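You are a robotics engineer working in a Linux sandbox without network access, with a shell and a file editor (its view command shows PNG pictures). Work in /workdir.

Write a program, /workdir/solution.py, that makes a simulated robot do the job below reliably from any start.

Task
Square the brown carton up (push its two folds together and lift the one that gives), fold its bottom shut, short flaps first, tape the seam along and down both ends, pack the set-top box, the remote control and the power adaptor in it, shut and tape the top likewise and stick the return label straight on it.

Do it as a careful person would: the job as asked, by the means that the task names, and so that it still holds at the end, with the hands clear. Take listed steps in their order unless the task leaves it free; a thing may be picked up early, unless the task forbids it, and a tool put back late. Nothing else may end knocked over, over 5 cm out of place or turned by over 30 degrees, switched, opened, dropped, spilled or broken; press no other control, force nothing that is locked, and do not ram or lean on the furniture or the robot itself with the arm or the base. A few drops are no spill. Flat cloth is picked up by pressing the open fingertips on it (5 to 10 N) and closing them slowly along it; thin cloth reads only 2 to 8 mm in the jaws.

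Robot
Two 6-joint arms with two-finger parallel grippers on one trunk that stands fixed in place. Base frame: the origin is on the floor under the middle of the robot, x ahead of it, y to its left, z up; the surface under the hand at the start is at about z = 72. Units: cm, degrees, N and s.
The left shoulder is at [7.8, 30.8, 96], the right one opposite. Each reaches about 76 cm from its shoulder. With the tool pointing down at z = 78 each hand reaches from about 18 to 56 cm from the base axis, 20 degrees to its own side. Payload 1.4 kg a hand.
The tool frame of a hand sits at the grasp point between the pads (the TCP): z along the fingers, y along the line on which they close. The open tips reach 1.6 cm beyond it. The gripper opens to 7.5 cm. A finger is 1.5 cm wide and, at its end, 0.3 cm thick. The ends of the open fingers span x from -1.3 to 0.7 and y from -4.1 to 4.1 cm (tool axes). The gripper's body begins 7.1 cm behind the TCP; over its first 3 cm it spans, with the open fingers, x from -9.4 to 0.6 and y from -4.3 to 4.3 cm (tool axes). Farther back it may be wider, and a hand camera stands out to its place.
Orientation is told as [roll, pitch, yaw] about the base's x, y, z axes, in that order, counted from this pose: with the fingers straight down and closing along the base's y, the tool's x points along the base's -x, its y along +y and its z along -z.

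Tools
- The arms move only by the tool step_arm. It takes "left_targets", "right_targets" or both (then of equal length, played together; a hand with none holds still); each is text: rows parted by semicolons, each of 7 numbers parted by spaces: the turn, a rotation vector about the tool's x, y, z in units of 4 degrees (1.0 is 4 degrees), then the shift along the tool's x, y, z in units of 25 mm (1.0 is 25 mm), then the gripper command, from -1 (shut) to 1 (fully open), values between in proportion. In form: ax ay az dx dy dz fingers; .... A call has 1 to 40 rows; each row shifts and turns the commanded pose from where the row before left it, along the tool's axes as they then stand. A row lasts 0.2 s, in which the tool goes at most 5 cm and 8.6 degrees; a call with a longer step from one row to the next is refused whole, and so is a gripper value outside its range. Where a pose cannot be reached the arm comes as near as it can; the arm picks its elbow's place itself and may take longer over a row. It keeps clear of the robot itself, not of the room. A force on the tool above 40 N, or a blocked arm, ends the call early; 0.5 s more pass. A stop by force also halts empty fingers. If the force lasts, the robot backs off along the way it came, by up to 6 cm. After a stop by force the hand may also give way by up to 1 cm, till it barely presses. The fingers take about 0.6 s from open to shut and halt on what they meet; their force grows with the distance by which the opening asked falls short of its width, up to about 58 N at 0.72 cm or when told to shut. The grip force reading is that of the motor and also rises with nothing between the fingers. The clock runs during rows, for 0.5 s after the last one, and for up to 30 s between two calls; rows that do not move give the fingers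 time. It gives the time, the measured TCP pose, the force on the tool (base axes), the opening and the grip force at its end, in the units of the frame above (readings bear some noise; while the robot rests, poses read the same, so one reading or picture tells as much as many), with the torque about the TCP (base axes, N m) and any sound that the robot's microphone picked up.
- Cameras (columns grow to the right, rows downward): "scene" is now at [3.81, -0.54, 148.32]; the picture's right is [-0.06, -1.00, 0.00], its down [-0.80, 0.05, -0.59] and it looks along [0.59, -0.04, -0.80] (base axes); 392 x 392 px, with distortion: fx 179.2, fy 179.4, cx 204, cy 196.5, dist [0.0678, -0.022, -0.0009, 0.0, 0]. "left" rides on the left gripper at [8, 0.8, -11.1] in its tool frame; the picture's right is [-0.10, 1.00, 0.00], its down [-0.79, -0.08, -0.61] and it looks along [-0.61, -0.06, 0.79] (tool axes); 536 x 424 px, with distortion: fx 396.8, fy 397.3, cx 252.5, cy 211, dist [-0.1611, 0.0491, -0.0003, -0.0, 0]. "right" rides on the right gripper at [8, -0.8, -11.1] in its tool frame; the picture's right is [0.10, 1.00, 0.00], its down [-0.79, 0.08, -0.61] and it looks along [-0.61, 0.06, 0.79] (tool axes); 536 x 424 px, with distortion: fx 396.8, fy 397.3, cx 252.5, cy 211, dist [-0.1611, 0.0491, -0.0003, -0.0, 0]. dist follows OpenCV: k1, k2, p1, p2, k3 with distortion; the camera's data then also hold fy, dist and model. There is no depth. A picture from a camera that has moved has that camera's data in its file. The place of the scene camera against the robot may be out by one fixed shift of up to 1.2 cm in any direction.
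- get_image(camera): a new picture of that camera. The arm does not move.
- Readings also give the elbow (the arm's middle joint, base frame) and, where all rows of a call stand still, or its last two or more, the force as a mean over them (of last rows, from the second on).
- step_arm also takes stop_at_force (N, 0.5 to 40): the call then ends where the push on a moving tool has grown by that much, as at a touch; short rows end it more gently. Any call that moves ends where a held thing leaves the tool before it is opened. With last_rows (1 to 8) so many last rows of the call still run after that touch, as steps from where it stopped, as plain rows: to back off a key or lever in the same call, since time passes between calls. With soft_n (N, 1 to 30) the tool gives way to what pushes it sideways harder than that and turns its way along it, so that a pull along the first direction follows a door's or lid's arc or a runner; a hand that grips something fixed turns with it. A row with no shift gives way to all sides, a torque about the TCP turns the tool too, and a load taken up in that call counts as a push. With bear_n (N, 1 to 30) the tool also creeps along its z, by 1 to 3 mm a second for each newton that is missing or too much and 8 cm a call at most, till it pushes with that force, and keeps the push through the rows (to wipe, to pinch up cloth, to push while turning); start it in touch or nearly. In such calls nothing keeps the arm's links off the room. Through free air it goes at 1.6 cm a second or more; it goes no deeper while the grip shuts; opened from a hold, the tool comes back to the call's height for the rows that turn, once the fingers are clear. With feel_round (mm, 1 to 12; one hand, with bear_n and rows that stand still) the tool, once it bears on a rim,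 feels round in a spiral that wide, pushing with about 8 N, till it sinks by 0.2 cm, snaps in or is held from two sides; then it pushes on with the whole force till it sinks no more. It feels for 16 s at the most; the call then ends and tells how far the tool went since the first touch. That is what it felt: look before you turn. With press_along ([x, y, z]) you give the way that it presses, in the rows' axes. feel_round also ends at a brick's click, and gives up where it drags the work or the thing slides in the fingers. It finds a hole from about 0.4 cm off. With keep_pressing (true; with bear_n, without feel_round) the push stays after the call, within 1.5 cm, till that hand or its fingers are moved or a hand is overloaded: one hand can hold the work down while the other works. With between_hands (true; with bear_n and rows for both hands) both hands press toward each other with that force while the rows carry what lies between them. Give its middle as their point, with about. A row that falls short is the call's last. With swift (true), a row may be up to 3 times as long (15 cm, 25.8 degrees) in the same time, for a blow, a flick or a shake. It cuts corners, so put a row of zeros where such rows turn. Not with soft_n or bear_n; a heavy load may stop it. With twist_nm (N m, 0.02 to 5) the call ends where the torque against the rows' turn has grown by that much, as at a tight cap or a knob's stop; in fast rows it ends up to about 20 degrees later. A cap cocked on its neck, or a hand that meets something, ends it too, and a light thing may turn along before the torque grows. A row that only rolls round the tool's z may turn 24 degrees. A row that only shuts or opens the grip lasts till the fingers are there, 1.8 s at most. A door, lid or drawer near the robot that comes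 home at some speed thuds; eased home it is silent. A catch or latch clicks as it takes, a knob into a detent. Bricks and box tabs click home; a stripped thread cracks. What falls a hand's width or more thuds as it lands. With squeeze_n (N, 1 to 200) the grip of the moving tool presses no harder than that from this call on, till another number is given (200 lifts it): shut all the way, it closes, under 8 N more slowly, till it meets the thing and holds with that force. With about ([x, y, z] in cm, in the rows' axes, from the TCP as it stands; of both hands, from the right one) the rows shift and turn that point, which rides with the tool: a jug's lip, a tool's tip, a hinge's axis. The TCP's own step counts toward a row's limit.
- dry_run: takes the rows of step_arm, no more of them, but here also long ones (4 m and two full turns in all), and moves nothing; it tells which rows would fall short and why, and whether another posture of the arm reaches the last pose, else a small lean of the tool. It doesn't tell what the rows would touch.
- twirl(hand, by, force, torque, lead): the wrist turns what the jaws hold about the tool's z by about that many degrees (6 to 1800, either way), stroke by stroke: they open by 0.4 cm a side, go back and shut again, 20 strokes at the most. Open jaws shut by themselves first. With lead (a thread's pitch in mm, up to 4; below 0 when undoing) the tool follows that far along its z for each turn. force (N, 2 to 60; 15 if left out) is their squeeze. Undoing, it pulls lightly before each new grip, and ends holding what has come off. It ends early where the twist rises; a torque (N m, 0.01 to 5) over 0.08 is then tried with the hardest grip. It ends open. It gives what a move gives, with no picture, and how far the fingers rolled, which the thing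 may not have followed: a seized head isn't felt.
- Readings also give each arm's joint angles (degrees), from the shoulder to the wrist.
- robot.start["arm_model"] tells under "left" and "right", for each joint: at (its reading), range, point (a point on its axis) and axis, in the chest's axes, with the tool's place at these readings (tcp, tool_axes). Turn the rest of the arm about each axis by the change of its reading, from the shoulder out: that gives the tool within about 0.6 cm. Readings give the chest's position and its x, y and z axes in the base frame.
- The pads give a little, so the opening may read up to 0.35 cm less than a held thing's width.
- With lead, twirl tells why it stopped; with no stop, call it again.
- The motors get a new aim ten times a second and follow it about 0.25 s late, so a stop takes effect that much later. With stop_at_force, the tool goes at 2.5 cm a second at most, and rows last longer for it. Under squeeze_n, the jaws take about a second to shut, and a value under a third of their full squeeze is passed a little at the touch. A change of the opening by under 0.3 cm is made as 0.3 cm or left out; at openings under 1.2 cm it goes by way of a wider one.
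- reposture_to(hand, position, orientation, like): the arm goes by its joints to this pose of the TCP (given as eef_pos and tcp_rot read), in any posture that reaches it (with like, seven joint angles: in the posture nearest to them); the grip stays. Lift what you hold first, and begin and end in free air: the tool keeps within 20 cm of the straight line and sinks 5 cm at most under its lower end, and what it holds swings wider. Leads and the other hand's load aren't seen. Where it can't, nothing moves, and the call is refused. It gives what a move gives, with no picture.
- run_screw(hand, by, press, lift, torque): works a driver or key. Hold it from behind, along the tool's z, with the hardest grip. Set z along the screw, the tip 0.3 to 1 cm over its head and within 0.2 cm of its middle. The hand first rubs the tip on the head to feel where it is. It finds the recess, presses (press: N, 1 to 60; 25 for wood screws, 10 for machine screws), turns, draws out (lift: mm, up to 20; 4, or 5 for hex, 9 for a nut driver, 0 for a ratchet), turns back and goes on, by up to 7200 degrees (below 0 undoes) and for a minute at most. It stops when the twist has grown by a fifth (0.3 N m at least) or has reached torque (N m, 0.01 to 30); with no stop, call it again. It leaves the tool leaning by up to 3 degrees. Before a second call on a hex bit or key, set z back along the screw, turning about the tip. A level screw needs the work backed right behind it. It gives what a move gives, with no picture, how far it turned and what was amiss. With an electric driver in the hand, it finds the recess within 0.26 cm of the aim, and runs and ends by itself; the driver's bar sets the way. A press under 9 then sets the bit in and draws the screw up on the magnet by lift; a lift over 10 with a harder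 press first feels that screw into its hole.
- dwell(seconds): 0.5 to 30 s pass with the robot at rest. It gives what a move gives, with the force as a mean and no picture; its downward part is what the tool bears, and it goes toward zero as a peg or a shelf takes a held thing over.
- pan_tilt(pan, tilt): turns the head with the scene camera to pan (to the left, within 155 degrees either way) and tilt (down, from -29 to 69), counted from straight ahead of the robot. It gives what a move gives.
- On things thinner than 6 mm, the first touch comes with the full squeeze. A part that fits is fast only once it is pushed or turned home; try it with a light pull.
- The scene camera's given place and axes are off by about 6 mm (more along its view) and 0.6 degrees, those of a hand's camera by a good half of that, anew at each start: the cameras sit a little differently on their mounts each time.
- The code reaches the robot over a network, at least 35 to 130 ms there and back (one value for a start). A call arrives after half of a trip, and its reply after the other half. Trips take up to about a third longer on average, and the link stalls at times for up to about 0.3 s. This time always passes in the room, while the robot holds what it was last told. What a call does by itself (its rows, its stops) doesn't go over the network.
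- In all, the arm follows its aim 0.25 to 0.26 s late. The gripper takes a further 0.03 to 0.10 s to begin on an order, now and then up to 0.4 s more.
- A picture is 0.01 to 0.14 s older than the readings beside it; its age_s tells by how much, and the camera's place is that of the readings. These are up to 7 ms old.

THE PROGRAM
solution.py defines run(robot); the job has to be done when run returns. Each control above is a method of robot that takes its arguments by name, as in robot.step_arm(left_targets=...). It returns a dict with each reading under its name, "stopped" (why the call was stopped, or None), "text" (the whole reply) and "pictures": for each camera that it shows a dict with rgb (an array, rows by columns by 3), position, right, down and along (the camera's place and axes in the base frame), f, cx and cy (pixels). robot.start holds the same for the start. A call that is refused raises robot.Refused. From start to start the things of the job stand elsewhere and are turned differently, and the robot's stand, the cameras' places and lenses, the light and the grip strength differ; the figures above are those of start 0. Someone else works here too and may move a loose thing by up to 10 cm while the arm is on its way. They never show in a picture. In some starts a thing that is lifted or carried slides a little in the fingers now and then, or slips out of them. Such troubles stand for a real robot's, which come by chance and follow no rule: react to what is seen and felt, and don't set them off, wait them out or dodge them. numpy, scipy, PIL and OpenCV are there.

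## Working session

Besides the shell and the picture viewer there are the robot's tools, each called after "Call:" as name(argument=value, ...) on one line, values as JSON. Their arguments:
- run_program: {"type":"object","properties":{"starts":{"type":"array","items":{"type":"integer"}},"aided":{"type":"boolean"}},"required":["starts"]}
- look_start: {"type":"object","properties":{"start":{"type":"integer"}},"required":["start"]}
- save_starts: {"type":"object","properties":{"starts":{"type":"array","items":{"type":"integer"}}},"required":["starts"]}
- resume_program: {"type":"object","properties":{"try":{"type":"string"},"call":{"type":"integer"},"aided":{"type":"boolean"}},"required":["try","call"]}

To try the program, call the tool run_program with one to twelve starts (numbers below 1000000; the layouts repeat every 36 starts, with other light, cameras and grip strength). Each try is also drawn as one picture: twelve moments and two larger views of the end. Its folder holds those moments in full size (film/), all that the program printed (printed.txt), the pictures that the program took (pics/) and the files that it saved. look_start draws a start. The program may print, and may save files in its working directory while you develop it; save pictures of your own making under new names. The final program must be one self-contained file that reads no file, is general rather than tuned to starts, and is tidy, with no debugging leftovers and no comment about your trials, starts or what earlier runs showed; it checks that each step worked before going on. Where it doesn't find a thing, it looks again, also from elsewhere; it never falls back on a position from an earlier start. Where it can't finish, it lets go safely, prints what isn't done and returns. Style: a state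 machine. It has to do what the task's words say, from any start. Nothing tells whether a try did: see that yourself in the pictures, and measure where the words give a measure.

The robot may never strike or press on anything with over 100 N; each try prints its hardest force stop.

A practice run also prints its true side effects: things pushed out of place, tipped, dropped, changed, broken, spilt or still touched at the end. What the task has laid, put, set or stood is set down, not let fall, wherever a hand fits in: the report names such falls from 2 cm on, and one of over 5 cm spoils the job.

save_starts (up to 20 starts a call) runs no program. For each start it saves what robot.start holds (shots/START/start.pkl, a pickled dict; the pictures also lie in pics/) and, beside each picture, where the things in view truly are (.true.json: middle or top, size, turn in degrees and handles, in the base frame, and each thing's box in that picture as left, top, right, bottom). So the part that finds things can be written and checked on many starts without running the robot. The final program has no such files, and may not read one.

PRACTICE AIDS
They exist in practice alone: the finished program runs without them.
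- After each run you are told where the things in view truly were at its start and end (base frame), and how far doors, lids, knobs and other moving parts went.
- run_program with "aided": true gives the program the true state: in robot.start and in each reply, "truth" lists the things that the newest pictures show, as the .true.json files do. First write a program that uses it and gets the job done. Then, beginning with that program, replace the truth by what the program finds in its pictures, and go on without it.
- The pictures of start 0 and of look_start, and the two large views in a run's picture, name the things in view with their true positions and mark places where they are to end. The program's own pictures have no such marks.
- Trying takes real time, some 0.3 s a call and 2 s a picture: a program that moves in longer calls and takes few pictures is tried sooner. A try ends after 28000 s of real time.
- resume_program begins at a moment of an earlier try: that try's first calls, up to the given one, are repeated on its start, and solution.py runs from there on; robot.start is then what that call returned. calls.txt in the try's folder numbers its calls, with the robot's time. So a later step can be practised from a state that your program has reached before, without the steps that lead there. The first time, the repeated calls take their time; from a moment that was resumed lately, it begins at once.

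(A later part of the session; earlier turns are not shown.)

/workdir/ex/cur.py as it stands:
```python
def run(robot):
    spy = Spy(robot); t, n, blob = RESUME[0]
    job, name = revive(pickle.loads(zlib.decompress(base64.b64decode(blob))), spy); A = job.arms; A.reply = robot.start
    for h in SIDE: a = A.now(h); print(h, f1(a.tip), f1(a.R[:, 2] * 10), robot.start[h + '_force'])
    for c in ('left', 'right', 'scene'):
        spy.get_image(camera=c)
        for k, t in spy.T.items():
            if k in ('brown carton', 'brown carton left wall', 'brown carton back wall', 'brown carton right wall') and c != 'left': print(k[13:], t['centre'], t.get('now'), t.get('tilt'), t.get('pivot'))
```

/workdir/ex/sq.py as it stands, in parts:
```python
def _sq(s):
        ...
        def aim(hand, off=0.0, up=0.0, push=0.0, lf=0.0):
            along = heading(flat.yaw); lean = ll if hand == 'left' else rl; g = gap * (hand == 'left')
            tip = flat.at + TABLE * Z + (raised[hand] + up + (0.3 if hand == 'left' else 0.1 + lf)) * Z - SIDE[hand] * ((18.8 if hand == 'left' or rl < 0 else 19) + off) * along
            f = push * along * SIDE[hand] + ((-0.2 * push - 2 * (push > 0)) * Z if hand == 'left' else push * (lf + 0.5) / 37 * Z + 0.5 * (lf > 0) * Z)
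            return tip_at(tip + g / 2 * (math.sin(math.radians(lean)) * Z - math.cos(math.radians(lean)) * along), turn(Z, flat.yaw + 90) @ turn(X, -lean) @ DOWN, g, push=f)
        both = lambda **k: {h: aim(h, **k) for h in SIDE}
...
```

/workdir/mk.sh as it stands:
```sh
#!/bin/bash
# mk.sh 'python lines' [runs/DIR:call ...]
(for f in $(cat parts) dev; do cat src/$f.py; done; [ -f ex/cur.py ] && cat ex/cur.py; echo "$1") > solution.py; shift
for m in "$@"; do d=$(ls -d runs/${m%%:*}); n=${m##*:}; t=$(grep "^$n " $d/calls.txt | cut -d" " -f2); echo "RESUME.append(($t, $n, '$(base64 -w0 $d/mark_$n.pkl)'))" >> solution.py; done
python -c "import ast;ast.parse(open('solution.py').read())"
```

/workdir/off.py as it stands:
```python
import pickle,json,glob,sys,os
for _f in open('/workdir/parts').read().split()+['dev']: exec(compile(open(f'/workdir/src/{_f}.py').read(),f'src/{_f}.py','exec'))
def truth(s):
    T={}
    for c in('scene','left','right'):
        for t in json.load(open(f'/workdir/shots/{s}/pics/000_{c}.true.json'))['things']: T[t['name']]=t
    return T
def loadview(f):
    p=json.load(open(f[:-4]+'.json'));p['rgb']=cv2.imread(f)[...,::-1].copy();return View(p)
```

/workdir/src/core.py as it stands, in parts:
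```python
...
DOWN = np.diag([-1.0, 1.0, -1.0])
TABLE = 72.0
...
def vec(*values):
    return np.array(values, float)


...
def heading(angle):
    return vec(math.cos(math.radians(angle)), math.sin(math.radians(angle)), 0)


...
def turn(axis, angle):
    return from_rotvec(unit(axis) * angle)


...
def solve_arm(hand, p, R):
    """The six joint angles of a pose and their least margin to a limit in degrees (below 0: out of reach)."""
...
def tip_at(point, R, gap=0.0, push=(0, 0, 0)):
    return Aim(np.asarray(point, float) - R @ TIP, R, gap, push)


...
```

```bash
cd /workdir; cat src/job.py src/dev.py
```

```text
# ---------------------------------------------------------------- the job

class Job(Handler):
    """Each state does one step, checks it and returns the next state."""

    WORK_YAWS, TAPE_YAWS, LABEL_YAWS = (95, 85, 105), (130, 124, 136), (130, 115, 145, 100)
    MOST_VISITS = {"make_room": 9, "tumble": 12, "pack": 14}

    def survey(self):
        self.rest()
        self.arms.reply = self.arms.robot.pan_tilt(pan=-18, tilt=58)
        views = self.views()
        self.table = Table(views[0])
        for thing in self.things():
            self.locate(thing, views)
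        flat = self.eyes.calibrate(self.carton, self.obstacles() + [Block.between((0, -200, 0), (200, 200, TABLE + 8))])
        if flat is None:
            raise Trouble("the cameras do not agree")
        self.carton, views = flat, self.views()
        self.table = Table(views[0])
        for thing in self.things()[1:]:
            self.locate(thing, views)
        self.taping = [Grasp("right", *next(self.gun.holds()))]
        self.parking = vec(self.table.front + 22, self.table.right, 0)
        return self.park_gun

    def park_gun(self):
        """Lays the gun at the table's right end, turned so that it can be taken for taping."""
        self.look_round()
        plan = self.plan_relay(self.gun, self.taping, self.parking)
        if plan is None:
            raise Trouble("the tape gun is out of reach")
        self.pick(self.gun, plan[0])
        self.gun_home = self.gun_home or self.gun.but()
        self.put("right", plan[1])
        return self.make_room

    def make_room(self):
        """Drags the flat carton to where both hands get at its folds."""
        self.rest()
        self.look_round()
        flat = self.carton

        def cost(place):
            return 0.5 * abs(place.at[0] - 43) + 0.3 * abs(place.at[1] + 21) + 0.3 * abs(place.yaw + 90)

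        def spares(place):
            yield 2.5 + min(self.space(flat, flat.towards(place, k / 6)) for k in range(1, 6))
            yield self.plan_squaring(place)[2]

        goal, spare = best_of(self.places(flat, np.arange(37, 56, 3), np.arange(-36, -12, 2), (-90, -82, -98), cost, 1), spares, 1.0)
        if self.plan_squaring(flat)[2] > 0.5 and (goal is None or cost(flat) < cost(goal) + 4):
            return self.square
        if spare < 0:
            self.clear_area(flat.but(at=vec(max(43, self.table.front + 12), self.table.left - 46, 0), yaw=-90))
            return self.make_room
        goal = flat.towards(goal, min(1, 50 / abs(goal.yaw - flat.yaw + 1e-6)))
        pairs = [{"left": -point, "right": point} for point in (11 * X, vec(9, -8, 0), vec(9, 8, 0), -9 * Y, 9 * Y)]
        self.drag(flat, goal, best_of(pairs, lambda points: [self.plan_drag(flat, goal, points)[1]], 1.0)[0], 6)
        return self.make_room

    def clear_area(self, place):
        """Moves the item that is most in the way of a place for the carton."""
        item = min((item for item in self.items if item.floor == TABLE), key=lambda item: clearance(item.balls(), place.blocks()))
        self.reserved = [Block(block.centre, block.size + 4, block.R) for block in place.blocks()]
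        try:
            self.relay(item, [Grasp(hand, *hold) for hold in item.holds() for hand in SIDE], item.at)
        finally:
            self.reserved = []

    def square(self):
        """Pushes the folds together, lifts the one that gives and bends the walls past square, as they spring back."""
        arms, flat = self.arms, self.carton
        pitch, slide, _ = self.plan_squaring(flat)
        along, raised = heading(flat.yaw), dict.fromkeys(SIDE, 0.0)

        def stop(angle, push=0.0, off=0.0, up=0.0):
            return {hand: squaring_aim(hand, flat, pitch[hand], slide, angle, push, raised[hand] + up).but(-SIDE[hand] * off * along)
                    for hand in SIDE}

        def squeeze(angle, push):
            self.go(stop(angle, push), speed=1, hold=1)
            if arms.lag("left") + arms.lag("right") < -3:
                raise Trouble("a finger has slipped off its fold")

        self.come_to(flat, stop(0, off=1.3, up=5))
        along = heading(flat.yaw)
        self.go(stop(0, off=1.3, up=1.5), speed=2)
        arms.settle(*SIDE)
        self.go({hand: aim.but(push=-2.5 * Z) for hand, aim in stop(0, off=1.3, up=-0.3).items()}, speed=0.7, hold=1)
        for hand, aim in stop(0).items():
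            raised[hand] = float(np.clip(arms.now(hand).tip[2] - aim.tip[2], -0.8, 0.8)) + 0.15 * (hand == "right")
        flat.at = flat.at - 1.3 * along
        self.go({"right": [stop(0, off=2.6, up=0.4)["right"], stop(0, up=0.2)["right"]]}, speed=0.7)
        squeeze(2, 3)
        squeeze(2, 7)
        for push in (11, 14, 17, 20, 22, 24):
            squeeze(8, push)
            if arms.now("right").tip[2] > TABLE + raised["right"] + 1.0:
                break
        else:
            raise Trouble("the fold does not give")
        for row in ((20, 14), (35, 12), (50, 9), (70, 7), (80, 6), (88, 6), (96, 6), (112, 6)):
            squeeze(*row)

        def pressing(angle, push, off=0.0):
            return stop(angle)["right"].but(off * unit(along + Z), push=-push * Z)

        self.go({"right": pressing(114, 7)}, speed=1)
        left = arms.aim["left"]
        self.go({"left": [left.slack(0.7 * Z - 2 * along), left.slack(4 * Z - 6 * along)]}, speed=1.5)
        self.go({"right": [pressing(angle, 6) for angle in (122, 130, 137)]}, speed=1)
        arms.dwell(15)
        self.go({"right": [pressing(angle, 0, off) for angle, off in ((130, 0), (118, 0.3), (105, 1), (92, 2), (80, 3))]}, speed=1.5)
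        squared = Carton(flat.at + (slide - 7.5) * along, flat.yaw + 180).but(known=True)
        self.carton = squared.but()
        self.rest()
        self.look_round([squared, flat])
        if isinstance(self.carton, FlatCarton):
            raise Trouble("the carton has fallen flat again")
        return self.tumble

    def tumble(self):
        """Looks how the carton lies, and tips it a quarter turn away from the robot unless the right end is up."""
        carton = self.carton
        if not carton.taped:
            self.look_round([carton.but(tumbles=k) for k in (0, 1)])
        else:
            tumbles = ("taped", "plain", "open").index(carton.top_in(self.look_round())) + 1
            self.look_round([carton.but(tumbles=tumbles, skew=0.0, flaps=np.full(4, 90.0 * (tumbles == 1)))])
        if carton.tumbles == (3 if carton.taped else 1):
            return self.pack if carton.taped else self.fold_short

        def tumble_room(place):
            return self.plan_clamp(place, place.tumbled())[1]

        def short_room(place):
            return self.plan_folding(place, SHORT_FLAPS)[1]

        next_room = (short_room, tumble_room, self.packing_room)[carton.tumbles]
        goal, _ = self.plan_station(carton.tumbled(), self.WORK_YAWS, next_room)
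        if goal is None or self.plan_clamp(carton, goal)[1] < 0.2:
            self.make_ready(self.WORK_YAWS, tumble_room)
            goal, _ = self.plan_station(carton.tumbled(), self.WORK_YAWS, next_room)
        if goal is None:
            raise Trouble("there is no room to turn the carton")
        self.lead(goal)
        return self.tumble

    def fold_short(self):
        self.look_round()
        self.make_ready(self.WORK_YAWS, lambda place: self.plan_folding(place, SHORT_FLAPS)[1])
        self.fold(SHORT_FLAPS, SHORT_FOLD, 87)
        return self.fold_long

    def fold_long(self):
        self.look_round()
        self.make_ready(self.TAPE_YAWS, lambda place: min(self.plan_taping(place)[2], self.plan_folding(place, LONG_FLAPS)[1]))
        self.fold(LONG_FLAPS, LONG_FOLD, 53)
        return self.tape

    def tape(self):
        """Runs the gun up one end wall, along the seam and down the other, while the left hand holds the flaps down."""
        arms, carton = self.arms, self.carton
        self.look_round()
        self.make_ready(self.TAPE_YAWS, lambda place: self.plan_taping(place)[2])
        self.take(self.gun, self.taping, self.parking)
        straddle, steady, _ = self.plan_taping(carton)

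        def roll(*rows):
            arms.heard = ""
            self.through([{"right": roller_aim(carton, *row)} for row in rows], speed=0.7, hold=2)
            self.check_hold("right")
            return arms.heard

        arms.travel({"right": roller_aim(carton, -17, 3, -10)}, self.obstacles())
        self.come_to(carton, {"left": straddle_aim(carton, straddle, 7.5)})
        self.go({"left": straddle_aim(carton, straddle, 6), "right": roller_aim(carton, *TAPE_UP[0])}, speed=1.5)
        arms.settle(*SIDE)
        self.go({"left": [straddle_aim(carton, straddle, up, push) for up, push in ((3.7, 2), (2.2, 7), (0.7, 12), (0.5, 15))]}, speed=1)
        if "rip" not in roll(*TAPE_UP[1:]):
            raise Trouble("the tape has not stuck to the end wall")
        roll(*TAPE_ON)
        left = arms.aim["left"]
        self.go({"left": [left.slack(), left.slack(3 * Z + 2 * carton.along, 0)]}, speed=1)
        arms.travel({"left": steady_aim(carton, steady, 3)}, self.obstacles(carton) + [carton.body()])
        arms.settle("left")
        self.go({"left": steady_aim(carton, steady, 0, 15)}, speed=1)
        roll(*TAPE_DOWN)
        up = TAPE_DOWN[-1][1]
        for _ in range(6):
            rest = arms.now("right").point[2] - carton.height - TAIL
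            if rest < 0.3:
                break
            up -= min(0.7 * rest + 0.1, 1.2)
            roll((12.4, up, 47, -4.5, 1))
        cut = any("snap" in roll((12.4, up, lean, -4, 1)) for lean in (41, 35, 29, 21))
        roll(*TAPE_OFF)
        self.go({"left": [steady_aim(carton, steady, 0), steady_aim(carton, steady, 4).but(2 * carton.away)]}, speed=1)
        self.put("right", self.gun)
        self.rest()
        if carton.top_in(self.look_round()) != "taped":
            raise Trouble("the tape does not hold the flaps")
        carton.flaps = np.full(4, 90.0)
        if not cut:
            raise Trouble("the tape's end is loose")
        return self.tumble if carton.tumbles == 1 else self.peel

    def packing_room(self, place):
        return min(self.packing_grasps(self.items[0], place)[1] + 0.3, self.plan_folding(place, SHORT_FLAPS)[1])

    def pack(self):
        """Lowers the next item into the carton."""
        arms, carton = self.arms, self.carton
        item = next((item for item in self.items if item.floor == TABLE), None)
        if item is None:
            return self.fold_short
        self.rest()
        self.look_round()
        self.locate(item, self.views())
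        self.make_ready(self.WORK_YAWS, self.packing_room)
        hand = self.take(item, self.packing_grasps(item, carton)[0], vec(38, 2, 0))
        grasp = self.held[hand][1]
        place, lean, _ = self.plan_packing(item, grasp, carton)
        self.come_to(carton, {hand: packing_way(grasp, place, carton, lean)[0]})
        self.check_hold(hand)
        place, lean, _ = self.plan_packing(item, grasp, carton)
        way = packing_way(grasp, place, carton, lean)
        for aim in way[:-1]:
            self.go({hand: aim}, speed=1.5)
            arms.settle(hand, tries=1)
        self.go({hand: way[-1].but(-0.3 * Z)}, speed=0.6)
        self.release(hand, place, item.width + 0.9)
        self.go({hand: packing_way(grasp, place, carton, lean, item.width + 0.9)[-2::-1]}, speed=1.5)
        return self.pack

    def peel(self):
        """Pinches the label's free end and draws it off the feeder."""
        arms, feeder = self.arms, self.feeder
        self.rest()
        self.look_round()
        self.make_ready(self.LABEL_YAWS, lambda place: min(self.plan_labelling(place)[-1], self.home_room(place)))
        self.come_to(feeder, {"left": self.eyes.lookouts("left", feeder.point(0 * X), self.obstacles(), 1, (20, 30), (40, 80))[0]})
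        R, *self.laying, spare = self.plan_labelling(self.carton)
        if spare < -0.8:
            raise Trouble("the label is out of reach")
        arms.grip("left", 2.5)
        arms.travel({"left": peeling_aim(feeder, R, 5, 2.5)}, self.obstacles())
        self.check_unmoved(feeder)
        self.go({"left": peeling_aim(feeder, R, 2.5, 2.5)}, speed=1)
        arms.settle("left")
        for back in (0, 0.6):
            self.go({"left": peeling_aim(feeder, R, back, 2.5)}, speed=0.5)
            arms.settle("left")
            arms.grip("left", 0)
            if arms.opening("left") < 0.2:
                break
            arms.grip("left", 2.5)
        else:
            raise Trouble("the fingers catch the feeder's lip")
        self.go({"left": peeling_aim(feeder, R, 9.5)}, speed=0.7)
        arms.load["left"] = Load(placed(Block(4.5 * unit(R[:, 2] * (1, 0, 1)), (8, 6, 3)).balls(3), TIP, R.T))
        return self.stick

    def stick(self):
        """Lays the label on the carton, sets it straight, tacks its far end down and lets go of the near one."""
        arms, (laying, across, pressing) = self.arms, self.laying
        hover = label_place(self.carton, across)
        self.come_to(self.carton, {"left": laying_aim(hover, laying, 8), "right": dab_aim(hover, pressing, 5, up=9)})
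        place = label_place(self.carton, across)
        self.label, aim, arms.load["left"] = place.but(raised=1.5), place, Load()
        for _ in range(3):
            self.go({"left": laying_aim(aim, laying, 6)}, speed=1)
            arms.settle("left")
            self.go({"left": [laying_aim(aim, laying, up) for up in (4, 3, 2, 1)]}, speed=0.5)
            if not self.spot(self.label, self.views("right"), within=6):
                self.go({"left": laying_aim(aim, laying, 8)}, speed=1)
                return self.peel
            if abs(self.label.yaw - place.yaw) < 2.5 and abs((self.label.at - place.at) @ self.carton.away) < 0.6:
                break
            self.go({"left": [laying_aim(aim, laying, up) for up in (2, 4, 6)]}, speed=0.7)
            twist = place.yaw - self.label.yaw
            aim = aim.but(at=place.at + turn(Z, twist) @ (aim.at - self.label.at), yaw=aim.yaw + twist)
        self.go({"right": dab_aim(self.label, pressing, 4, up=2)}, speed=1.5)
        arms.settle("right")
        self.go({"right": dabs(self.label, pressing, (4, 2.4, 0.6), (0,))[:-2]}, speed=1)
        self.go({"left": laying_aim(aim, laying, 1, 1.0)}, hold=3)
        self.go({"left": laying_aim(aim, laying, 1.3, 1.0, 3)}, speed=0.4)
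        self.go({"left": laying_aim(aim, laying, 5, 1.0, 5), "right": dab_aim(self.label, pressing, 0.6, up=2)}, speed=1)
        self.label.raised = 0.0
        return self.press

    def press(self):
        """Presses the label on all over."""
        pressing = self.laying[2]
        self.rest("left")
        self.come_to(self.label, {"right": dab_aim(self.label, pressing, 4, up=8)})
        self.go({"right": dab_aim(self.label, pressing, 0, up=2)}, speed=1.5)
        self.go({"right": dabs(self.label, pressing, (0, -1.4, -2.8, -4.2, 1.4, 2.8, 4.2), (0, 2, -2))}, speed=1.2)
        self.go({"right": dab_aim(self.label, pressing, 4, up=8)}, speed=2)
        self.look_closely(self.label, "right")
        if abs(wrap(self.label.yaw - self.carton.yaw, 180)) > 6:
            print("the label sits askew")
        self.label.pressed = True
        self.rest()
        return self.return_gun

    def return_gun(self):
        self.look_round()
        self.make_ready(self.LABEL_YAWS, self.home_room)
        home = self.gun_home
        wanted = [grasp for grasp in (Grasp("right", *hold) for hold in self.gun.holds()) if self.grasp_room(grasp, self.gun, home) > 0.2]
        self.put(self.take(self.gun, wanted, self.parking), home)
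        self.gun_home = None
        self.rest()
        return None

    def undone(self):
        """The parts of the job that are still to do."""
        carton, squared = self.carton, isinstance(self.carton, Carton)
        parts = {"square the carton up": squared, "shut and tape its bottom": squared and carton.taped,
                 **{f"pack the {item.name}": item.floor > TABLE for item in self.items},
                 "shut and tape its top": squared and carton.tumbles == 3 and carton.flaps.min() == 90,
                 "stick the label on": self.label is not None and self.label.pressed, "put the tape gun back": self.gun_home is None}
        return [part for part, done in parts.items() if not done]

    def step(self, state):
        """Runs a state. After trouble the hands let go, and the same state comes again."""
        troubles = (Trouble, self.arms.robot.Refused)
        try:
            return state()
        except troubles as trouble:
            print(f"{state.__name__}: {trouble}")
        try:
            self.let_go()
        except troubles as trouble:
            print(f"letting go: {trouble}")
        return state

    def run(self, state):
        visits = collections.Counter()
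        while state is not None and visits[state] < self.MOST_VISITS.get(state.__name__, 6):
            visits[state] += 1
            state = self.step(state)
        print("Not done: " + ", ".join(self.undone()) if self.undone() else "The carton is packed, taped and labelled.")


def run(robot):
    job = Job(robot)
    job.run(job.survey)


import pickle, base64, time, io, zlib
np.set_printoptions(precision=2, suppress=True, linewidth=200)
def f1(v): return ' '.join('%.1f' % x for x in np.ravel(v))
def to_rpy(R): return Rotation.from_matrix(R @ DOWN).as_euler("xyz", degrees=True)
def frame(T):
    g = lambda n: T.get('brown carton ' + n if n else 'brown carton')
    u = next(vec(*g(n)['axis']) * s for n, s in (('back bottom flap', 1), ('front bottom flap', -1), ('back top flap', -1), ('front top flap', 1)) if g(n))
    v = next(-vec(*g(n)['axis']) for n in ('left wall', 'back wall', 'right wall') if g(n))
    u = unit(u); v = unit(v - (v @ u) * u); w = np.cross(u, v)
    cs = [vec(*g(n)['centre']) + o for n, o in (('left wall', 10.85 * u), ('right wall', -10.85 * u)) if g(n)] or [vec(*g(n)['centre']) + o for n, o in (('back wall', -7.6 * w), ('', 7.6 * w)) if g(n)]
    return np.mean(cs, 0), u, v, w
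class Spy:
    def __init__(s, robot, n=0): s._r, s.n, s.start, s.T, s.log, s.Refused = robot, n, robot.start, {}, [], robot.Refused
    def __getattr__(s, k):
        f = getattr(s._r, k)
        def g(*a, **kw):
            s.n += 1; r = f(*a, **kw)
            if r.get('truth'): s.T = {t['name']: t for t in r['truth']}; s.log.append((s.n, s.T))
            if r.get('stopped'): print('STOP', s.n, r['stopped'].replace('the force on the tool passed its limit','force')[11:].split(' (the read')[0].split(';')[0])
            for l in r.get('text', '').split('\n'):
                if 'out of reach' in l: print('  #%d' % s.n, l[:5], l[50:110])
                elif 'heard' in l and set(l[7:].split(', ')) != {'rip'}: print('#%d' % s.n, l[7:50], end='; ')
            s.last = r
            return r
        return g
class Plain(pickle.Pickler):
    def reducer_override(s, o):
        if isinstance(o, Spy): return str, ('ROBOT',)
        if type(o).__module__ == Aim.__module__ and not isinstance(o, type) and hasattr(o, '__dict__') and not callable(o): return dict, ({'__cls': type(o).__name__, '__d': o.__dict__},)
        return NotImplemented
def revive(o, robot, seen=None):
    seen = {} if seen is None else seen
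    if isinstance(o, str) and o == 'ROBOT': return robot
    if isinstance(o, dict):
        if '__cls' in o:
            if id(o) not in seen:
                seen[id(o)] = x = object.__new__(globals()[o['__cls']]); x.__dict__.update(revive(o['__d'], robot, seen))
                if isinstance(x, Block): x.__init__(x.centre, x.size, x.R)
            return seen[id(o)]
        return {k: revive(v, robot, seen) for k, v in o.items()}
    if isinstance(o, (list, tuple)): return type(o)(revive(v, robot, seen) for v in o)
    return o
RESUME = []
QUIET = ('park_gun', 'peel', 'stick', 'return_gun'); STOP_AT = None; MOST_TROUBLES = 0; TRACE = SLOW = SHOW = ()
class Dev(Job):
    def let_go(s):
        s.troubles = getattr(s, 'troubles', 0) + 1
        if s.troubles > MOST_TROUBLES: s.say('gave up'); s.gave_up = True; return
        super().let_go()
    def say(s, *a, **k): print(*a, flush=True, **k)
    def true_carton(s):
        T = s.arms.robot.T
        try: c, u, v, w = frame(T)
        except Exception: return '?'
        g = lambda n: T.get('brown carton ' + n, {}).get('now')
        sk = g('left wall') or g('right wall') or 180 - (g('back wall') or 180)
        if isinstance(s.carton, FlatCarton):
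            if 'brown carton inside' not in T: return 'flat? w%.0f' % sk
            t = T['brown carton inside']; return 'flat e[%s %.1f] w%.0f' % (f1((s.carton.at - vec(*t['top']) - 4.2 * heading(t['yaw'] + 90) - 7.5 * heading(t['yaw']) - s.gauge)[:2]), s.carton.yaw - t['yaw'], sk)
        end = 'bottom' if s.carton.tumbles < 2 else 'top'
        fl = ','.join('-' if g(f'{n} {end} flap') is None else '%.0f' % g(f'{n} {end} flap') for n in ('left', 'right', 'front', 'back'))
        return 'T%d @%.0f,%.0f,%.0f e[%s %.1f] w%.0f/%.0f f%s' % (s.carton.tumbles, *s.carton.at[:2], s.carton.yaw, f1(s.carton.centre - c - s.gauge), wrap(s.carton.yaw - bearing(u), 180), sk, 90 + s.carton.skew, fl)
    def go(s, ways, **o):
        try: super().go(ways, **o)
        finally:
            if s.name in TRACE:
                last = {h: w[-1] if isinstance(w, list) else w for h, w in ways.items()}
                s.say(s.arms.robot.n, ' | '.join('%s z%.1f d[%s] P[%s] F[%s] r%.0f' % (h[0], s.arms.now(h).tip[2], f1(s.arms.now(h).p + s.arms.now(h).R @ a.at - a.point), ' '.join('%.0f' % x for x in a.push), ' '.join('%.0f' % x for x in s.arms.reply[h + '_force']), norm(rotvec(s.arms.now(h).R @ a.R.T))) for h, a in last.items()))
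            if s.name in SHOW: s.arms.robot.get_image(camera='scene'); s.say('   ', s.tilt())
    def through(s, stops, **o):
        if s.name in SLOW:
            for x in stops: s.go(x, **{k: v for k, v in o.items() if k != 'hold'}); s.arms.robot.get_image(camera='scene'); s.say('   ', s.tilt())
        else: super().through(stops, **o)
    def tilt(s):
        try: c, u, v, w = frame(s.arms.robot.T); return 'c[%s] v[%s] %s' % (f1(c + s.gauge), f1(v), s.true_carton().split(' w')[1])
        except Exception: return '?'
    def onlabel(s):
        T = s.arms.robot.T; L = T.get('return label')
        try: c, u, v, w = frame(T); u = u * np.sign(u @ s.carton.along)
        except Exception: return '?'
        return L and 'L[%s] y%.0f t%s' % (f1(np.array([u, np.cross(u, Z), Z]) @ (vec(*L['centre']) - c)), wrap(L['yaw'] - 90 - bearing(u), 180), L.get('tilt'))
    def inbox(s):
        T = s.arms.robot.T; c = s.carton
        return ' '.join('%s[%s %.0f]' % (t.name[:3], f1(np.array([c.along, c.away, Z]) @ (vec(*T[t.name]['centre']) + s.gauge - level(c.at, TABLE))), wrap(T[t.name]['yaw'] - c.yaw, 180)) for t in s.items if t.name in T and t.floor > TABLE)
    def step(s, state):
        s.name = name = state.__name__; n = s.arms.robot.n
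        b = io.BytesIO(); Plain(b).dump((s, name)); open('mark_%d.pkl' % n, 'wb').write(zlib.compress(b.getvalue()))
        s.count[name] = s.count.get(name, 0) + 1
        if getattr(s, 'gave_up', 0) or any(x in (name, (name, s.count[name])) for x in (STOP_AT if isinstance(STOP_AT, list) else [STOP_AT])): return None
        try: return super().step(state)
        except Exception as e:
            import traceback; s.say('CRASH', repr(e)[:200], [(f.name, f.line[:50]) for f in traceback.extract_tb(e.__traceback__)[-3:]])
        finally:
            if name == 'survey' and 'brown carton inside' in s.arms.robot.T:
                t = s.arms.robot.T['brown carton inside']; s.gauge = level(s.carton.at - vec(*t['top']) - 4.2 * heading(t['yaw'] + 90) - 7.5 * heading(t['yaw'])); s.say('gauge', f1(s.gauge[:2]))
            elif s.arms.robot.T and name == 'pack': s.say('%d pack:' % n, s.true_carton(), s.inbox())
            elif s.arms.robot.T and name == 'press': s.say('%d press:' % n, s.onlabel())
            elif s.arms.robot.T and name in QUIET: s.say('%d %s;' % (n, name), end=' ')
            elif s.arms.robot.T: s.say('%d %s:' % (n, name), s.true_carton())
            else: s.say('%d %s' % (n, name), end='; ')
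def run(robot):
    spy = Spy(robot)
    for t, n, blob in RESUME:
        if abs(robot.start['t'] - t) < 0.3 or len(RESUME) == 1:
            spy.n = n; job, name = revive(pickle.loads(zlib.decompress(base64.b64decode(blob))), spy); job.arms.reply = robot.start; job.count = {}; job.troubles = 0
            return job.run(getattr(job, name))
    job = Dev(spy); job.gauge = np.zeros(3); job.count = {}
    job.run(job.survey)
```

```bash
cd /workdir; cp ex/sq.py ex/cur.py; ./mk.sh "VARIANTS=[(40,0,-38,0.7),(40,0,-38,0.45),(40,0,-38,0.95),(40,0,-38,0.2),(48,0,-38,0.7),(48,0,-38,0.45)]; STOP_AT=[('square',2),'tumble']" 081_start0:67; cat src/plans.py | sed -n 1,177p
```

```text
# ---------------------------------------------------------------- choosing places and postures

class Planner(Bench):
    """Chooses places for the things and postures for the hands; each plan ends with the room that it leaves."""

    def frames(self, options, trials, blocks, enough=1.2):
        """For each hand the first tool frame with enough room, else the best.

        trials(hand, R) lists the aims of a move, each with the blocks that the fingertips touch then."""
        chosen, stands, least = {}, itertools.repeat(None), np.inf
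        for hand, frames in options.items():
            chosen[hand], spare = best_of(frames, lambda R: (room(hand, aim, blocks, touched, other=other)
                                                             for (aim, touched), other in zip(trials(hand, R), stands)), enough)
            stands, least = [arm_balls(hand, aim) for aim, _ in trials(hand, chosen[hand])], min(least, spare)
        return chosen, least

    def space(self, thing, place):
        """How far a thing would stay from the others at a place."""
        return clearance(place.balls(), [STAND, *self.reserved, *self.others(thing)])

    def places(self, thing, xs, ys, yaws, cost, gap, real=None):
        """The free ones of some places for a thing, the cheapest first."""
        places = sorted((thing.but(at=vec(x, y, 0), yaw=yaw) for x in xs for y in ys for yaw in yaws), key=cost)
        return (place for place in places if self.table.inside(place.at) > place.footing and self.space(real or thing, place) >= gap)

    def plan_squaring(self, flat):
        """The hands' pitches and how far the carton is to slide."""
        blocks, plans = self.obstacles(self.carton)[1:], []

        def spares(hand, pitch, slide):
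            away = 1.5 * SIDE[hand] * heading(flat.yaw)
            aims = [squaring_aim(hand, flat, pitch, slide, angle) for angle in (0, 112, 80, 137)[:3 if hand == "left" else 4]]
            for aim in aims + [aims[0].but(-away), aims[1].but(Z - 2 * away * (hand == "left"))]:
                yield min(room(hand, aim, blocks), hand_balls(aim, 3)[:, 2].min() - TABLE + 0.5)

        for slide in (7, 10, 4, 12):
            found = {hand: best_of((0, 10, 20, 30), lambda pitch: spares(hand, pitch, slide), 1.2) for hand in SIDE}
            plans.append(({hand: pitch for hand, (pitch, _) in found.items()}, slide, min(1.2, *(s for _, s in found.values()))))
        return max(plans, key=lambda plan: plan[2])

    def plan_drag(self, thing, goal, points):
        """points tells where each hand presses on the thing."""
        def trials(hand, R):
            for share, up in ((0, 0), (1, 0), (0.5, 0), (0, 5), (1, 5)):
                yield dragging_aim(thing.towards(goal, share), points[hand], R, up), [Block.between((0, -200, 0), (200, 200, thing.height))]

        options = {hand: postures(hand, thing.at, range(8, 76, 8), (0, 45, -45)) for hand in points}
        return self.frames(options, trials, self.obstacles(thing)[1:])

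    def plan_clamp(self, carton, goal):
        """The frames of the hands that lead the carton to a goal."""
        way = stages(carton, goal)

        def trials(hand, R):
            for k, off, up in [(k, 0.3, 0) for k in (-1, 0, 2, 4)] + [(k, 3, up) for k in (0, -1) for up in (0, 2)]:
                slab = Block(level(way[k].point, TABLE + 12.5), (Carton.LENGTH, 40, 25), turn(Z, way[k].yaw))
                yield clamp_aim(hand, R, way[k], off).but(up * Z), [slab]

        def options(hand):
            pitches = (60, 55, 65, 50, 70, 45) if goal.tumbles > carton.tumbles else (10, 0, 20, 30, 40, -10, -20, 50, 60, 70)
            for pitch, lean in itertools.product(pitches, (40, 46, 35, 31)):
                yield turn(X, -pitch) @ axes(leaning(SIDE[hand] * X, lean), Y)

        frames, spare = self.frames({hand: options(hand) for hand in SIDE}, trials, self.obstacles(self.carton))
        return frames, min(spare, *(clearance(stage.bulk.balls(4), [STAND, *self.others(self.carton)]) + 0.5 for stage in way[2:]))

    def plan_folding(self, carton, flaps):
        """flaps tells which hand folds which flap."""
        def trials(hand, R):
            k = flaps[hand]
            hinge, out, _ = carton.hinge(k)
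            wall = Block(hinge - 6.2 * Z - out, (2, carton.WIDTH if k < 2 else carton.LENGTH, 10), turn(Z, bearing(out)))
            standing = [flap_block(carton, j, -8, False) for j in (2, 3) if k < 2]
            for angle in (140 if k < 2 else 92, 0, 45, 80):
                yield flap_aim(carton, k, R, angle), [flap_block(carton, k, angle, True), wall, *standing]
            yield flap_aim(carton, k, R, 0, 2.5).but(3 * Z), [flap_block(carton, k, 0, True), *standing]

        def frames(hand, k):
            hinge, out, _ = carton.hinge(k)
            if k < 2:
                return [axes(leaning(out, lean, -carton.away, pitch), -carton.away) for pitch in (19, 15, 24, 29) for lean in (9, 5, 14)]
            return [R for R in postures(hand, hinge, range(20, 70, 7), (0, 30, -30, 60, -60, 90, -90)) if -0.85 < R[:, 2] @ out / -R[2, 2] < -0.3]

        return self.frames({hand: frames(hand, k) for hand, k in flaps.items()}, trials, self.obstacles(self.carton), 0.7 if flaps is SHORT_FLAPS else 1.2)

    def plan_taping(self, carton):
        """The left hand's frames while it straddles the seam and while it steadies the carton."""
        blocks, body = self.obstacles(self.carton, self.gun), [carton.body()]
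        gun = Grasp("right", *next(self.gun.holds())).load(self.gun).balls
        way = [roller_aim(carton, *row) for row in TAPE_UP + TAPE_ON + TAPE_DOWN + TAPE_OFF]
        gun_room = min(min(room("right", aim, blocks, held=gun), room("right", aim, body)) for aim in way)
        stands, half = [arm_balls("right", aim, gun) for aim in way], len(TAPE_UP + TAPE_ON) - 1
        along = carton.along
        options = [axes(leaning(along, pitch, carton.away, side), along) for side in (0, 8, -8) for pitch in (42, 50, 58)]
        straddle, first = best_of(options, lambda R: (room("left", straddle_aim(carton, R, up), blocks, body, other=stands[k])
                                                      for up, k in ((0.5, half), (7, 0), (4, half))), 1.0)
        steady, second = best_of(postures("left", carton.rim, range(36, 76, 8), (0, 30, -30, 60, -60, 90, -90)),
                                 lambda R: (room("left", steady_aim(carton, R, 0.3), blocks, body, other=stand)
                                            for stand in stands[:half - 1:-2]), 1.2)
        return straddle, steady, min(gun_room, first, second)

    def plan_labelling(self, carton):
        """The left hand's frames for peeling and for laying, the label's place across the carton, the right hand's frame."""
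        blocks, body = self.obstacles(self.carton), [carton.body()]
        round_feeder = self.obstacles(self.carton, self.feeder) + body

        def left_room(option):
            slant, peeling, side, laying, across = option
            for back, gap in ((9.5, 0), (0, 2.5), (5, 2.5)):
                yield room("left", peeling_aim(self.feeder, pinch_frame(side, slant, peeling), back, gap), round_feeder)
            for up, back in ((0.6, 0), (7, 0), (3, 5)):
                yield room("left", laying_aim(label_place(carton, across), pinch_frame(side, slant, laying), up, 0, back), blocks, body)

        options = itertools.product((0, -20, -40), (15, 22, 8, 30), (1, -1), (28, 34), (-3.7, 3.7))
        (slant, peeling, side, laying, across), first = best_of(options, left_room, 0.8)
        label, laying = label_place(carton, across), pinch_frame(side, slant, laying)
        left = arm_balls("left", laying_aim(label, laying, 1))
        pressing, second = best_of(postures("right", carton.rim, range(8, 50, 8), (0, 45, -45) if first > 0 else (0,)),
                                   lambda R: (room("right", dab_aim(label, R, along, 0, up), blocks, body, other=other)
                                              for along, up, other in ((0.5, 0, left), (-4.5, 0, None), (4.5, 0, left), (6, 6, left))), 1.0)
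        return pinch_frame(side, slant, peeling), laying, across, pressing, min(first, second)

    def home_room(self, carton):
        """The room for laying the gun back where it was, beside the carton."""
        blocks, home = self.obstacles(self.carton, self.gun)[1:] + carton.blocks(), self.gun_home
        return min(clearance(home.balls(), carton.blocks()) - 1.5,
                   max(room("right", Grasp("right", *hold).aim(home, 5), blocks) for hold in home.holds()))

    def grasp_room(self, grasp, thing, place):
        """The room for a hand that takes a thing at a place, or leaves it there."""
        blocks, gap = self.obstacles(thing)[1:], min(WIDEST, thing.width + 3)
        spare = room(grasp.hand, grasp.aim(place, gap), blocks, [TABLE_TOP] * (thing is self.gun))
        return spare if spare < 0 else min(spare, room(grasp.hand, grasp.hover(place, gap), blocks))

    def plan_relay(self, thing, wanted, ideal):
        """A grasp that reaches a thing, and a place from which one of the wanted grasps can then take it."""
        firsts = [grasp for grasp in (Grasp(hand, *hold) for hold in thing.holds() for hand in SIDE) if self.grasp_room(grasp, thing, thing) > 0.3]
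        for gap, spare in ((4, 1.2), (2, 0.6), (1, 0.3)) * bool(firsts):
            for place in self.places(thing, np.arange(26, 58, 3), np.arange(-72, 12, 2), range(-180, 180, 15),
                                     lambda place: norm((place.at - ideal) * (0.5, 1, 0)) + abs(wrap(place.yaw - thing.yaw)) / 8, gap):
                if any(self.grasp_room(grasp, thing, place) > spare for grasp in wanted):
                    for grasp in firsts:
                        if self.grasp_room(grasp, thing, place) > spare / 2:
                            return grasp, place
        return None

    def plan_packing(self, item, grasp, carton):
        """The item's place in the carton and the hand's lean there. The adaptor goes on top of the set-top box."""
        floor = TABLE + 0.7 + SetTopBox.size[2] * isinstance(item, Adaptor)
        across, lean = (3.9, 9) if isinstance(item, Remote) else (-2.6, 0)
        under = self.items[0] if isinstance(item, Adaptor) and self.items[0].floor > TABLE else None
        middle = 0 if under is None else (under.at - carton.at) @ carton.along
        shifts = (0, 1, -1) if isinstance(item, Adaptor) else (0, 1, -1, 2, -2)
        places = [packed(item, carton, middle + along, across, floor, flip) for along in shifts for flip in (0, 180)]
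        blocks = self.obstacles(self.carton, item)[1:] + carton_walls(carton)
        place, spare = best_of(places, lambda place: (room(grasp.hand, aim, blocks) for aim in packing_way(grasp, place, carton, lean)[::-1]), 0.9)
        return place, lean, spare

    def packing_grasps(self, item, carton):
        """The grasps with which an item can be lowered into the carton."""
        grasps = [Grasp(hand, point, R) for point, R in item.holds() for hand in SIDE if R[2, 2] < -0.95]
        spares = [self.plan_packing(item, grasp, carton)[2] for grasp in grasps]
        return [grasp for grasp, spare in zip(grasps, spares) if spare > min(0.3, max(spares) - 0.3)], max(spares)

    def plan_station(self, carton, yaws, spare):
        """A place near the middle of the work area where a step has room and to which the carton can be led."""
        def cost(place):
            return norm(place.at - (45, -15, 0)) + abs(place.yaw - yaws[0]) / 3

        def spares(place):
            yield spare(place)
            yield self.plan_clamp(self.carton, place)[1]

        places = itertools.islice(self.places(carton, np.arange(39, 56, 2), np.arange(-35, -6, 2), yaws, cost, 1.5, self.carton), 250)
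        return best_of(places, spares, 0.7)
```

Call:
resume_program(try="081_start0", call=67, aided=true)

```text
start 0: the program ran to its end; ended at 100 s after 12 calls; force stops 1, the hardest at 40 N; side effects: none; picture: runs/091_start0/film.png
truly, at the start (base frame, cm): brown carton middle [39.0, -19.2, 72.2], turned -83.0 degrees; set-top box middle [38.2, 1.4, 73.4], turned -180.0 degrees; brown carton inside top [34.8, -19.7, 79.8], turned -83.0 degrees; remote control middle [46.2, 11.0, 73.0], turned 36.0 degrees; power adaptor middle [52.3, -1.2, 73.5], turned 46.0 degrees; return label middle [67.7, 4.7, 79.5], turned -96.0 degrees; brown carton left bottom flap middle [30.4, -16.7, 72.8], turned to 0.0 degrees (shut 90.0, open 0.0); brown carton left wall middle [38.6, -15.8, 72.8], turned to 2.0 degrees (shut 90.0, open 0.0); brown carton front bottom flap middle [30.4, -20.2, 72.2], turned to 0.0 degrees (shut 90.0, open 0.0); brown carton left top flap middle [46.8, -14.8, 72.8], turned to 0.0 degrees (shut 90.0, open 0.0); brown carton back bottom flap middle [32.1, -35.1, 73.1], turned to 0.0 degrees (shut 90.0, open 0.0); brown carton front top flap middle [47.6, -18.3, 72.2], turned to 0.0 degrees (shut 90.0, open 0.0); brown carton back wall middle [40.7, -34.1, 73.1], turned to 178.0 degrees (shut 90.0, open 0.0); brown carton back top flap middle [49.3, -33.2, 73.1], turned to 0.0 degrees (shut 90.0, open 0.0); blue tape gun middle [52.7, -55.8, 74.9], turned 0.0 degrees
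truly, at the end (base frame, cm): brown carton middle [39.0, -19.2, 72.2], turned -83.0 degrees; set-top box middle [38.2, 1.4, 73.4], turned -180.0 degrees; brown carton inside top [34.8, -19.7, 79.8], turned -83.0 degrees; remote control middle [46.2, 11.0, 73.0], turned 36.0 degrees; power adaptor middle [52.3, -1.2, 73.5], turned 46.0 degrees; return label middle [67.7, 4.7, 79.5], turned -96.0 degrees; brown carton left wall middle [38.6, -15.8, 72.8], turned to 2.0 degrees (shut 90.0, open 0.0); brown carton right wall middle [41.1, -37.6, 72.4], turned to 2.0 degrees (shut 90.0, open 0.0); brown carton left bottom flap middle [30.4, -16.7, 72.8], turned to 0.0 degrees (shut 90.0, open 0.0); brown carton left top flap middle [46.8, -14.8, 72.8], turned to 0.0 degrees (shut 90.0, open 0.0); brown carton back wall middle [40.7, -34.1, 73.1], turned to 178.0 degrees (shut 90.0, open 0.0); brown carton right bottom flap middle [32.9, -38.6, 72.4], turned to -0.0 degrees (shut 90.0, open 0.0); brown carton front bottom flap middle [30.4, -20.2, 72.2], turned to 0.0 degrees (shut 90.0, open 0.0); brown carton back top flap middle [49.3, -33.2, 73.1], turned to 0.0 degrees (shut 90.0, open 0.0); blue tape gun middle [47.6, -64.1, 74.9], turned 15.0 degrees; brown carton front top flap middle [47.6, -18.3, 72.2], turned to 0.0 degrees (shut 90.0, open 0.0)
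truly, parts that move: brown carton left bottom flap turns from 90 (shut) to 0 (open) degrees: 0 at the start, 0 to 0 on the way, 0 at the end; brown carton left wall turns from 90 (shut) to 0 (open) degrees: 2 at the start, 2 to 2 on the way, 2 at the end; brown carton front bottom flap turns from 90 (shut) to 0 (open) degrees: 0 at the start, 0 to 0 on the way, 0 at the end; brown carton left top flap turns from 90 (shut) to 0 (open) degrees: 0 at the start, 0 to 0 on the way, 0 at the end; brown carton back bottom flap turns from 90 (shut) to 0 (open) degrees: 0 at the start, 0 to 0 on the way, 0 at the end; brown carton front top flap turns from 90 (shut) to 0 (open) degrees: 0 at the start, 0 to 0 on the way, 0 at the end; brown carton back wall turns from 90 (shut) to 0 (open) degrees: 178 at the start, 178 to 178 on the way, 178 at the end; brown carton back top flap turns from 90 (shut) to 0 (open) degrees: 0 at the start, 0 to 0 on the way, 0 at the end
STOP 79 row 5 (right hand): force at 40 N
square: an arm was stopped
gave up
67 square: flat e[0.0 0.1 -1.6] w2
Not done: square the carton up, shut and tape its bottom, pack the set-top box, pack the remote control, pack the power adaptor, shut and tape its top, stick the label on, put the tape gun back
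```

```bash
cd /workdir; cat runs/091_start0/calls.txt | tail -14 | cut -c1-150; ls runs/091_start0/film runs/091_start0/pics | head -40; cat > /tmp/a.py <<'E'
from fake import *
for lean in (-20,-30,-38,-45):
  for pitch in (0,10,20,30):
    yaw=-84.5; at=vec(39.5,-23,0); along=heading(yaw)
    a=tip_at(at+TABLE*Z+19*along+0.8*Z, turn(Z,yaw+90)@turn(X,-lean)@turn(Y,-pitch)@DOWN,0)
    q,m=solve_arm('right',a.p,a.R); print(lean,pitch,np.round(q),round(m))
E
cp /tmp/a.py t_a.py; python t_a.py
```

```text
66 86.2 s step_arm
67 86.2 s get_image
68 92.5 s step_arm
69 93.3 s step_arm
70 94.1 s step_arm
71 94.8 s step_arm
72 94.9 s get_image
73 95.0 s get_image
74 95.0 s get_image
75 96.6 s step_arm
76 97.3 s step_arm
77 98.1 s step_arm
78 98.9 s step_arm
79 100.4 s step_arm
runs/091_start0/film:
00_86s.png
01_86s.png
02_86s.png
03_86s.png
04_93s.png
05_93s.png
06_95s.png
07_95s.png
08_100s.png
09_100s.png
10_100s.png
11_100s.png

runs/091_start0/pics:
083_scene.json
083_scene.png
089_scene.json
089_scene.png
090_left.json
090_left.png
091_right.json
091_right.png
-20 0 [-24.  56.  81.  54.  73. -31.] 34
-20 10 [-26.  48.  95.  39.  68. -30.] 49
-20 20 [-29.  42. 107.  24.  63. -29.] 61
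-20 30 [-31.  38. 118.   8.  58. -27.] 56
-30 0 [-27.  63.  70.  64.  65. -36.] 24
-30 10 [-30.  55.  85.  49.  60. -35.] 39
-30 20 [-32.  48.  98.  34.  54. -33.] 52
-30 30 [-35.  44. 110.  18.  49. -29.] 47
-38 0 [-29.  70.  60.  74.  60. -41.] 14
-38 10 [-32.  61.  76.  59.  54. -39.] 29
-38 20 [-35.  54.  90.  44.  48. -36.] 44
-38 30 [-37.  49. 103.  27.  43. -32.] 41
-45 0 [-31.  78.  48.  85.  55. -46.] 3
-45 10 [-34.  68.  67.  68.  49. -44.] 20
-45 20 [-36.  61.  83.  53.  44. -40.] 35
-45 30 [-39.  55.  96.  36.  38. -35.] 36
```

View /workdir/runs/091_start0/film/11_100s.png

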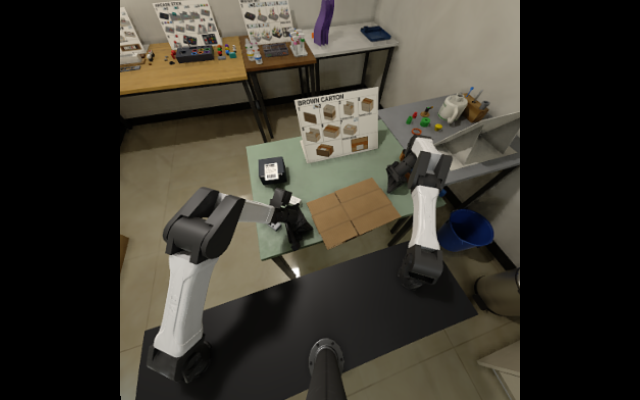

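```bash
cd /workdir; sed -i 's/turn(Z, flat.yaw + 90) @ turn(X, -lean) @ DOWN, g/turn(Z, flat.yaw + 90) @ turn(X, -lean) @ turn(Y, -PITCH[hand]) @ DOWN, g/' ex/sq.py; cp ex/sq.py ex/cur.py; ./mk.sh "PITCH=dict(left=0,right=0); VARIANTS=[(40,0,-30,0.7)]; STOP_AT=[('square',2),'tumble']; TRACE=('square',)" 081_start0:67; cat src/things.py | sed -n 1,140p
```

```text
# ---------------------------------------------------------------- the things of the job

def sheet(x0, x1, half_width, z0, z1):
    return [(x0, -half_width, z0), (x1, -half_width, z1), (x1, half_width, z1), (x0, half_width, z0)]


def neutral(view):
    """Grey, black and white, as against the green table and the brown card."""
    shade = 1 - ramp(view.light, 0.15, 0.55)
    pinkness, warmth = view.pinkness + 0.06 * shade, view.warmth - 0.14 * shade
    return ramp(pinkness, 0.03, 0.075) * ramp(-warmth, -0.11, -0.06) * ramp(view.warmth, -0.22, -0.15)


def white_look(view, point):
    """Printed white near a point, lit or in shadow: neutral and about as bright as the brightest thing close by."""
    def square(size):
        return np.ones((2 * round(0.5 * size * view.focal[0] / norm(point - view.at)) + 1,) * 2)

    light = cv2.morphologyEx(view.light, cv2.MORPH_CLOSE, square(0.8))
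    likeness = neutral(view) * ramp(light / (cv2.dilate(light, square(2.5)) + 0.01), 0.6, 0.8) * ramp(light, 0.55, 0.8)
    return Look(view, likeness, np.log(light + 0.1) + 3 * view.pinkness)


class Thing:
    """A thing on the table: where it stands, its outline and bulk in its own frame, and how it looks."""

    name, yaws, spread = "", range(0, 180, 6), (2.0, 2.0, 8.0)
    height, floor, footing = TABLE, TABLE, 6.0

    def __init__(self, at=(50, -15, 0), yaw=0.0):
        self.at, self.yaw, self.known = level(at), yaw, False

    @property
    def R(self):
        return turn(Z, self.yaw)

    def but(self, **changes):
        other = copy.copy(self)
        vars(other).update(changes)
        return other

    def shifted(self, numbers):
        """A copy, changed by the numbers of a fit."""
        return self.but(at=self.at + level(numbers), yaw=self.yaw + numbers[2])

    def outline(self):
        return np.concatenate([block.faces() for block in self.bulk()])

    def faces(self):
        return self.at + self.outline() @ self.R.T

    def blocks(self):
        return [block.placed(self.at, self.R) for block in self.bulk()]

    def balls(self, step=3.0):
        return np.concatenate([block.balls(step) for block in self.blocks()])

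    def towards(self, other, share):
        return self.but(at=self.at + share * (other.at - self.at), yaw=self.yaw + share * (other.yaw - self.yaw))

    def way_from(self, other):
        """How far its corners lie from those of another placing."""
        return float(np.linalg.norm(self.faces() - other.faces(), axis=-1).max())


class Card(Thing):
    name = "carton"

    def look(self, view):
        return Look(view, ramp(view.warmth, 0.12, 0.19) * ramp(view.redness, 0.075, 0.115), view.warm)


class FlatCarton(Card):
    """Its x runs from the fold that stays down to the fold that gives."""

    yaws, height, footing = range(-170, 10, 3), 73.3, 12.0

    def outline(self):
        return np.array([sheet(-18.5, -3.5, 11.9, 72.75, 73.27), sheet(-3.5, 18.5, 12.4, 73.3, 73.3),
                         sheet(-18.5, 3.5, 12.4, 72.35, 72.35), sheet(3.5, 18.5, 11.9, 72.35, 72.85)])

    def bulk(self):
        return [Block.between((-18.5, -12.4, TABLE), (18.5, 12.4, 73.3))]


class Carton(Card):
    """The squared carton. Its x runs along the seams; each tumble takes it a quarter turn away from the robot.

    The flaps of the end that is up, or comes up next, are told in the order -x, +x, near, far: 0 is open, 90 shut."""

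    LENGTH, WIDTH, DEPTH, SHORT_FLAP, LONG_FLAP = 22.1, 15.6, 9.6, 7.1, 7.6
    MIDDLES = (79.8, 84.45, 79.8, 77.15)
    OUTWARD = (-X, X, Y, -Y)

    def __init__(self, at, yaw):
        super().__init__(at, yaw)
        self.tumbles, self.skew, self.flaps, self.spread = 0, 0.0, np.zeros(4), (2.0, 2.0, 6.0, 12.0)

    yaws = property(lambda self: self.yaw + np.arange(-40, 41, 5.0))
    height = property(lambda self: self.MIDDLES[self.tumbles])
    footing = property(lambda self: (7.0, 10.0, 14.0, 9.5)[self.tumbles])
    centre = property(lambda self: level(self.at, self.height))
    rim = property(lambda self: self.centre + self.DEPTH / 2 * Z)
    taped = property(lambda self: self.tumbles > 1 or self.flaps.min() == 90)
    along = property(lambda self: heading(self.yaw))
    away = property(lambda self: heading(self.yaw - 90))

    def shifted(self, numbers):
        other = super().shifted(numbers)
        if len(numbers) > 3 and not self.taped:
            other.skew = self.skew + numbers[3]
        return other

    def tumbled(self):
        return self.but(tumbles=self.tumbles + 1, skew=0.0 if self.taped else self.skew, flaps=np.zeros(4))

    def outline(self):
        half, faces = vec(self.LENGTH, self.WIDTH, self.DEPTH) / 2, []
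        for k, out in enumerate(self.OUTWARD):
            edge, side = half * out, half * np.cross(Z, out)
            faces.append([edge - side - half * Z, edge + side - half * Z, edge + side + half * Z, edge - side + half * Z])
            for up, angle in ((Z, self.flaps[k]), (-Z, 0 if self.tumbles < 2 else 90)):
                cos, sin, _ = heading(angle)
                hinge, flap = edge + half * up + 0.2 * sin * up, (self.SHORT_FLAP if k < 2 else self.LONG_FLAP) * (cos * up - sin * out)
                faces.append([hinge - side, hinge + side, hinge + side + flap, hinge - side + flap])
        (cos, sin, _), lying = heading(self.skew), 1 - self.tumbles % 2
        faces = np.array(faces) @ np.array([X, (-sin, cos, 0), Z]) @ turn(X, -90 * lying).T
        return faces + (self.height - lying * half[1] * (1 - cos)) * Z

    def bulk(self):
        corners = self.outline().reshape(-1, 3)
        return [Block.between(corners.min(0), corners.max(0))]

    def top_in(self, view):
        """What a view shows on top of the carton: an "open" mouth, a "taped" seam or "plain" card."""
        block = self.blocks()[0]
        pixels = view.project(block.centre + np.array([[(x, y, block.size[2] / 2) for x in range(-8, 9, 2)]
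                                                       for y in (-1, 0, 1, -5, -4, 4, 5)]) @ block.R.T)
```

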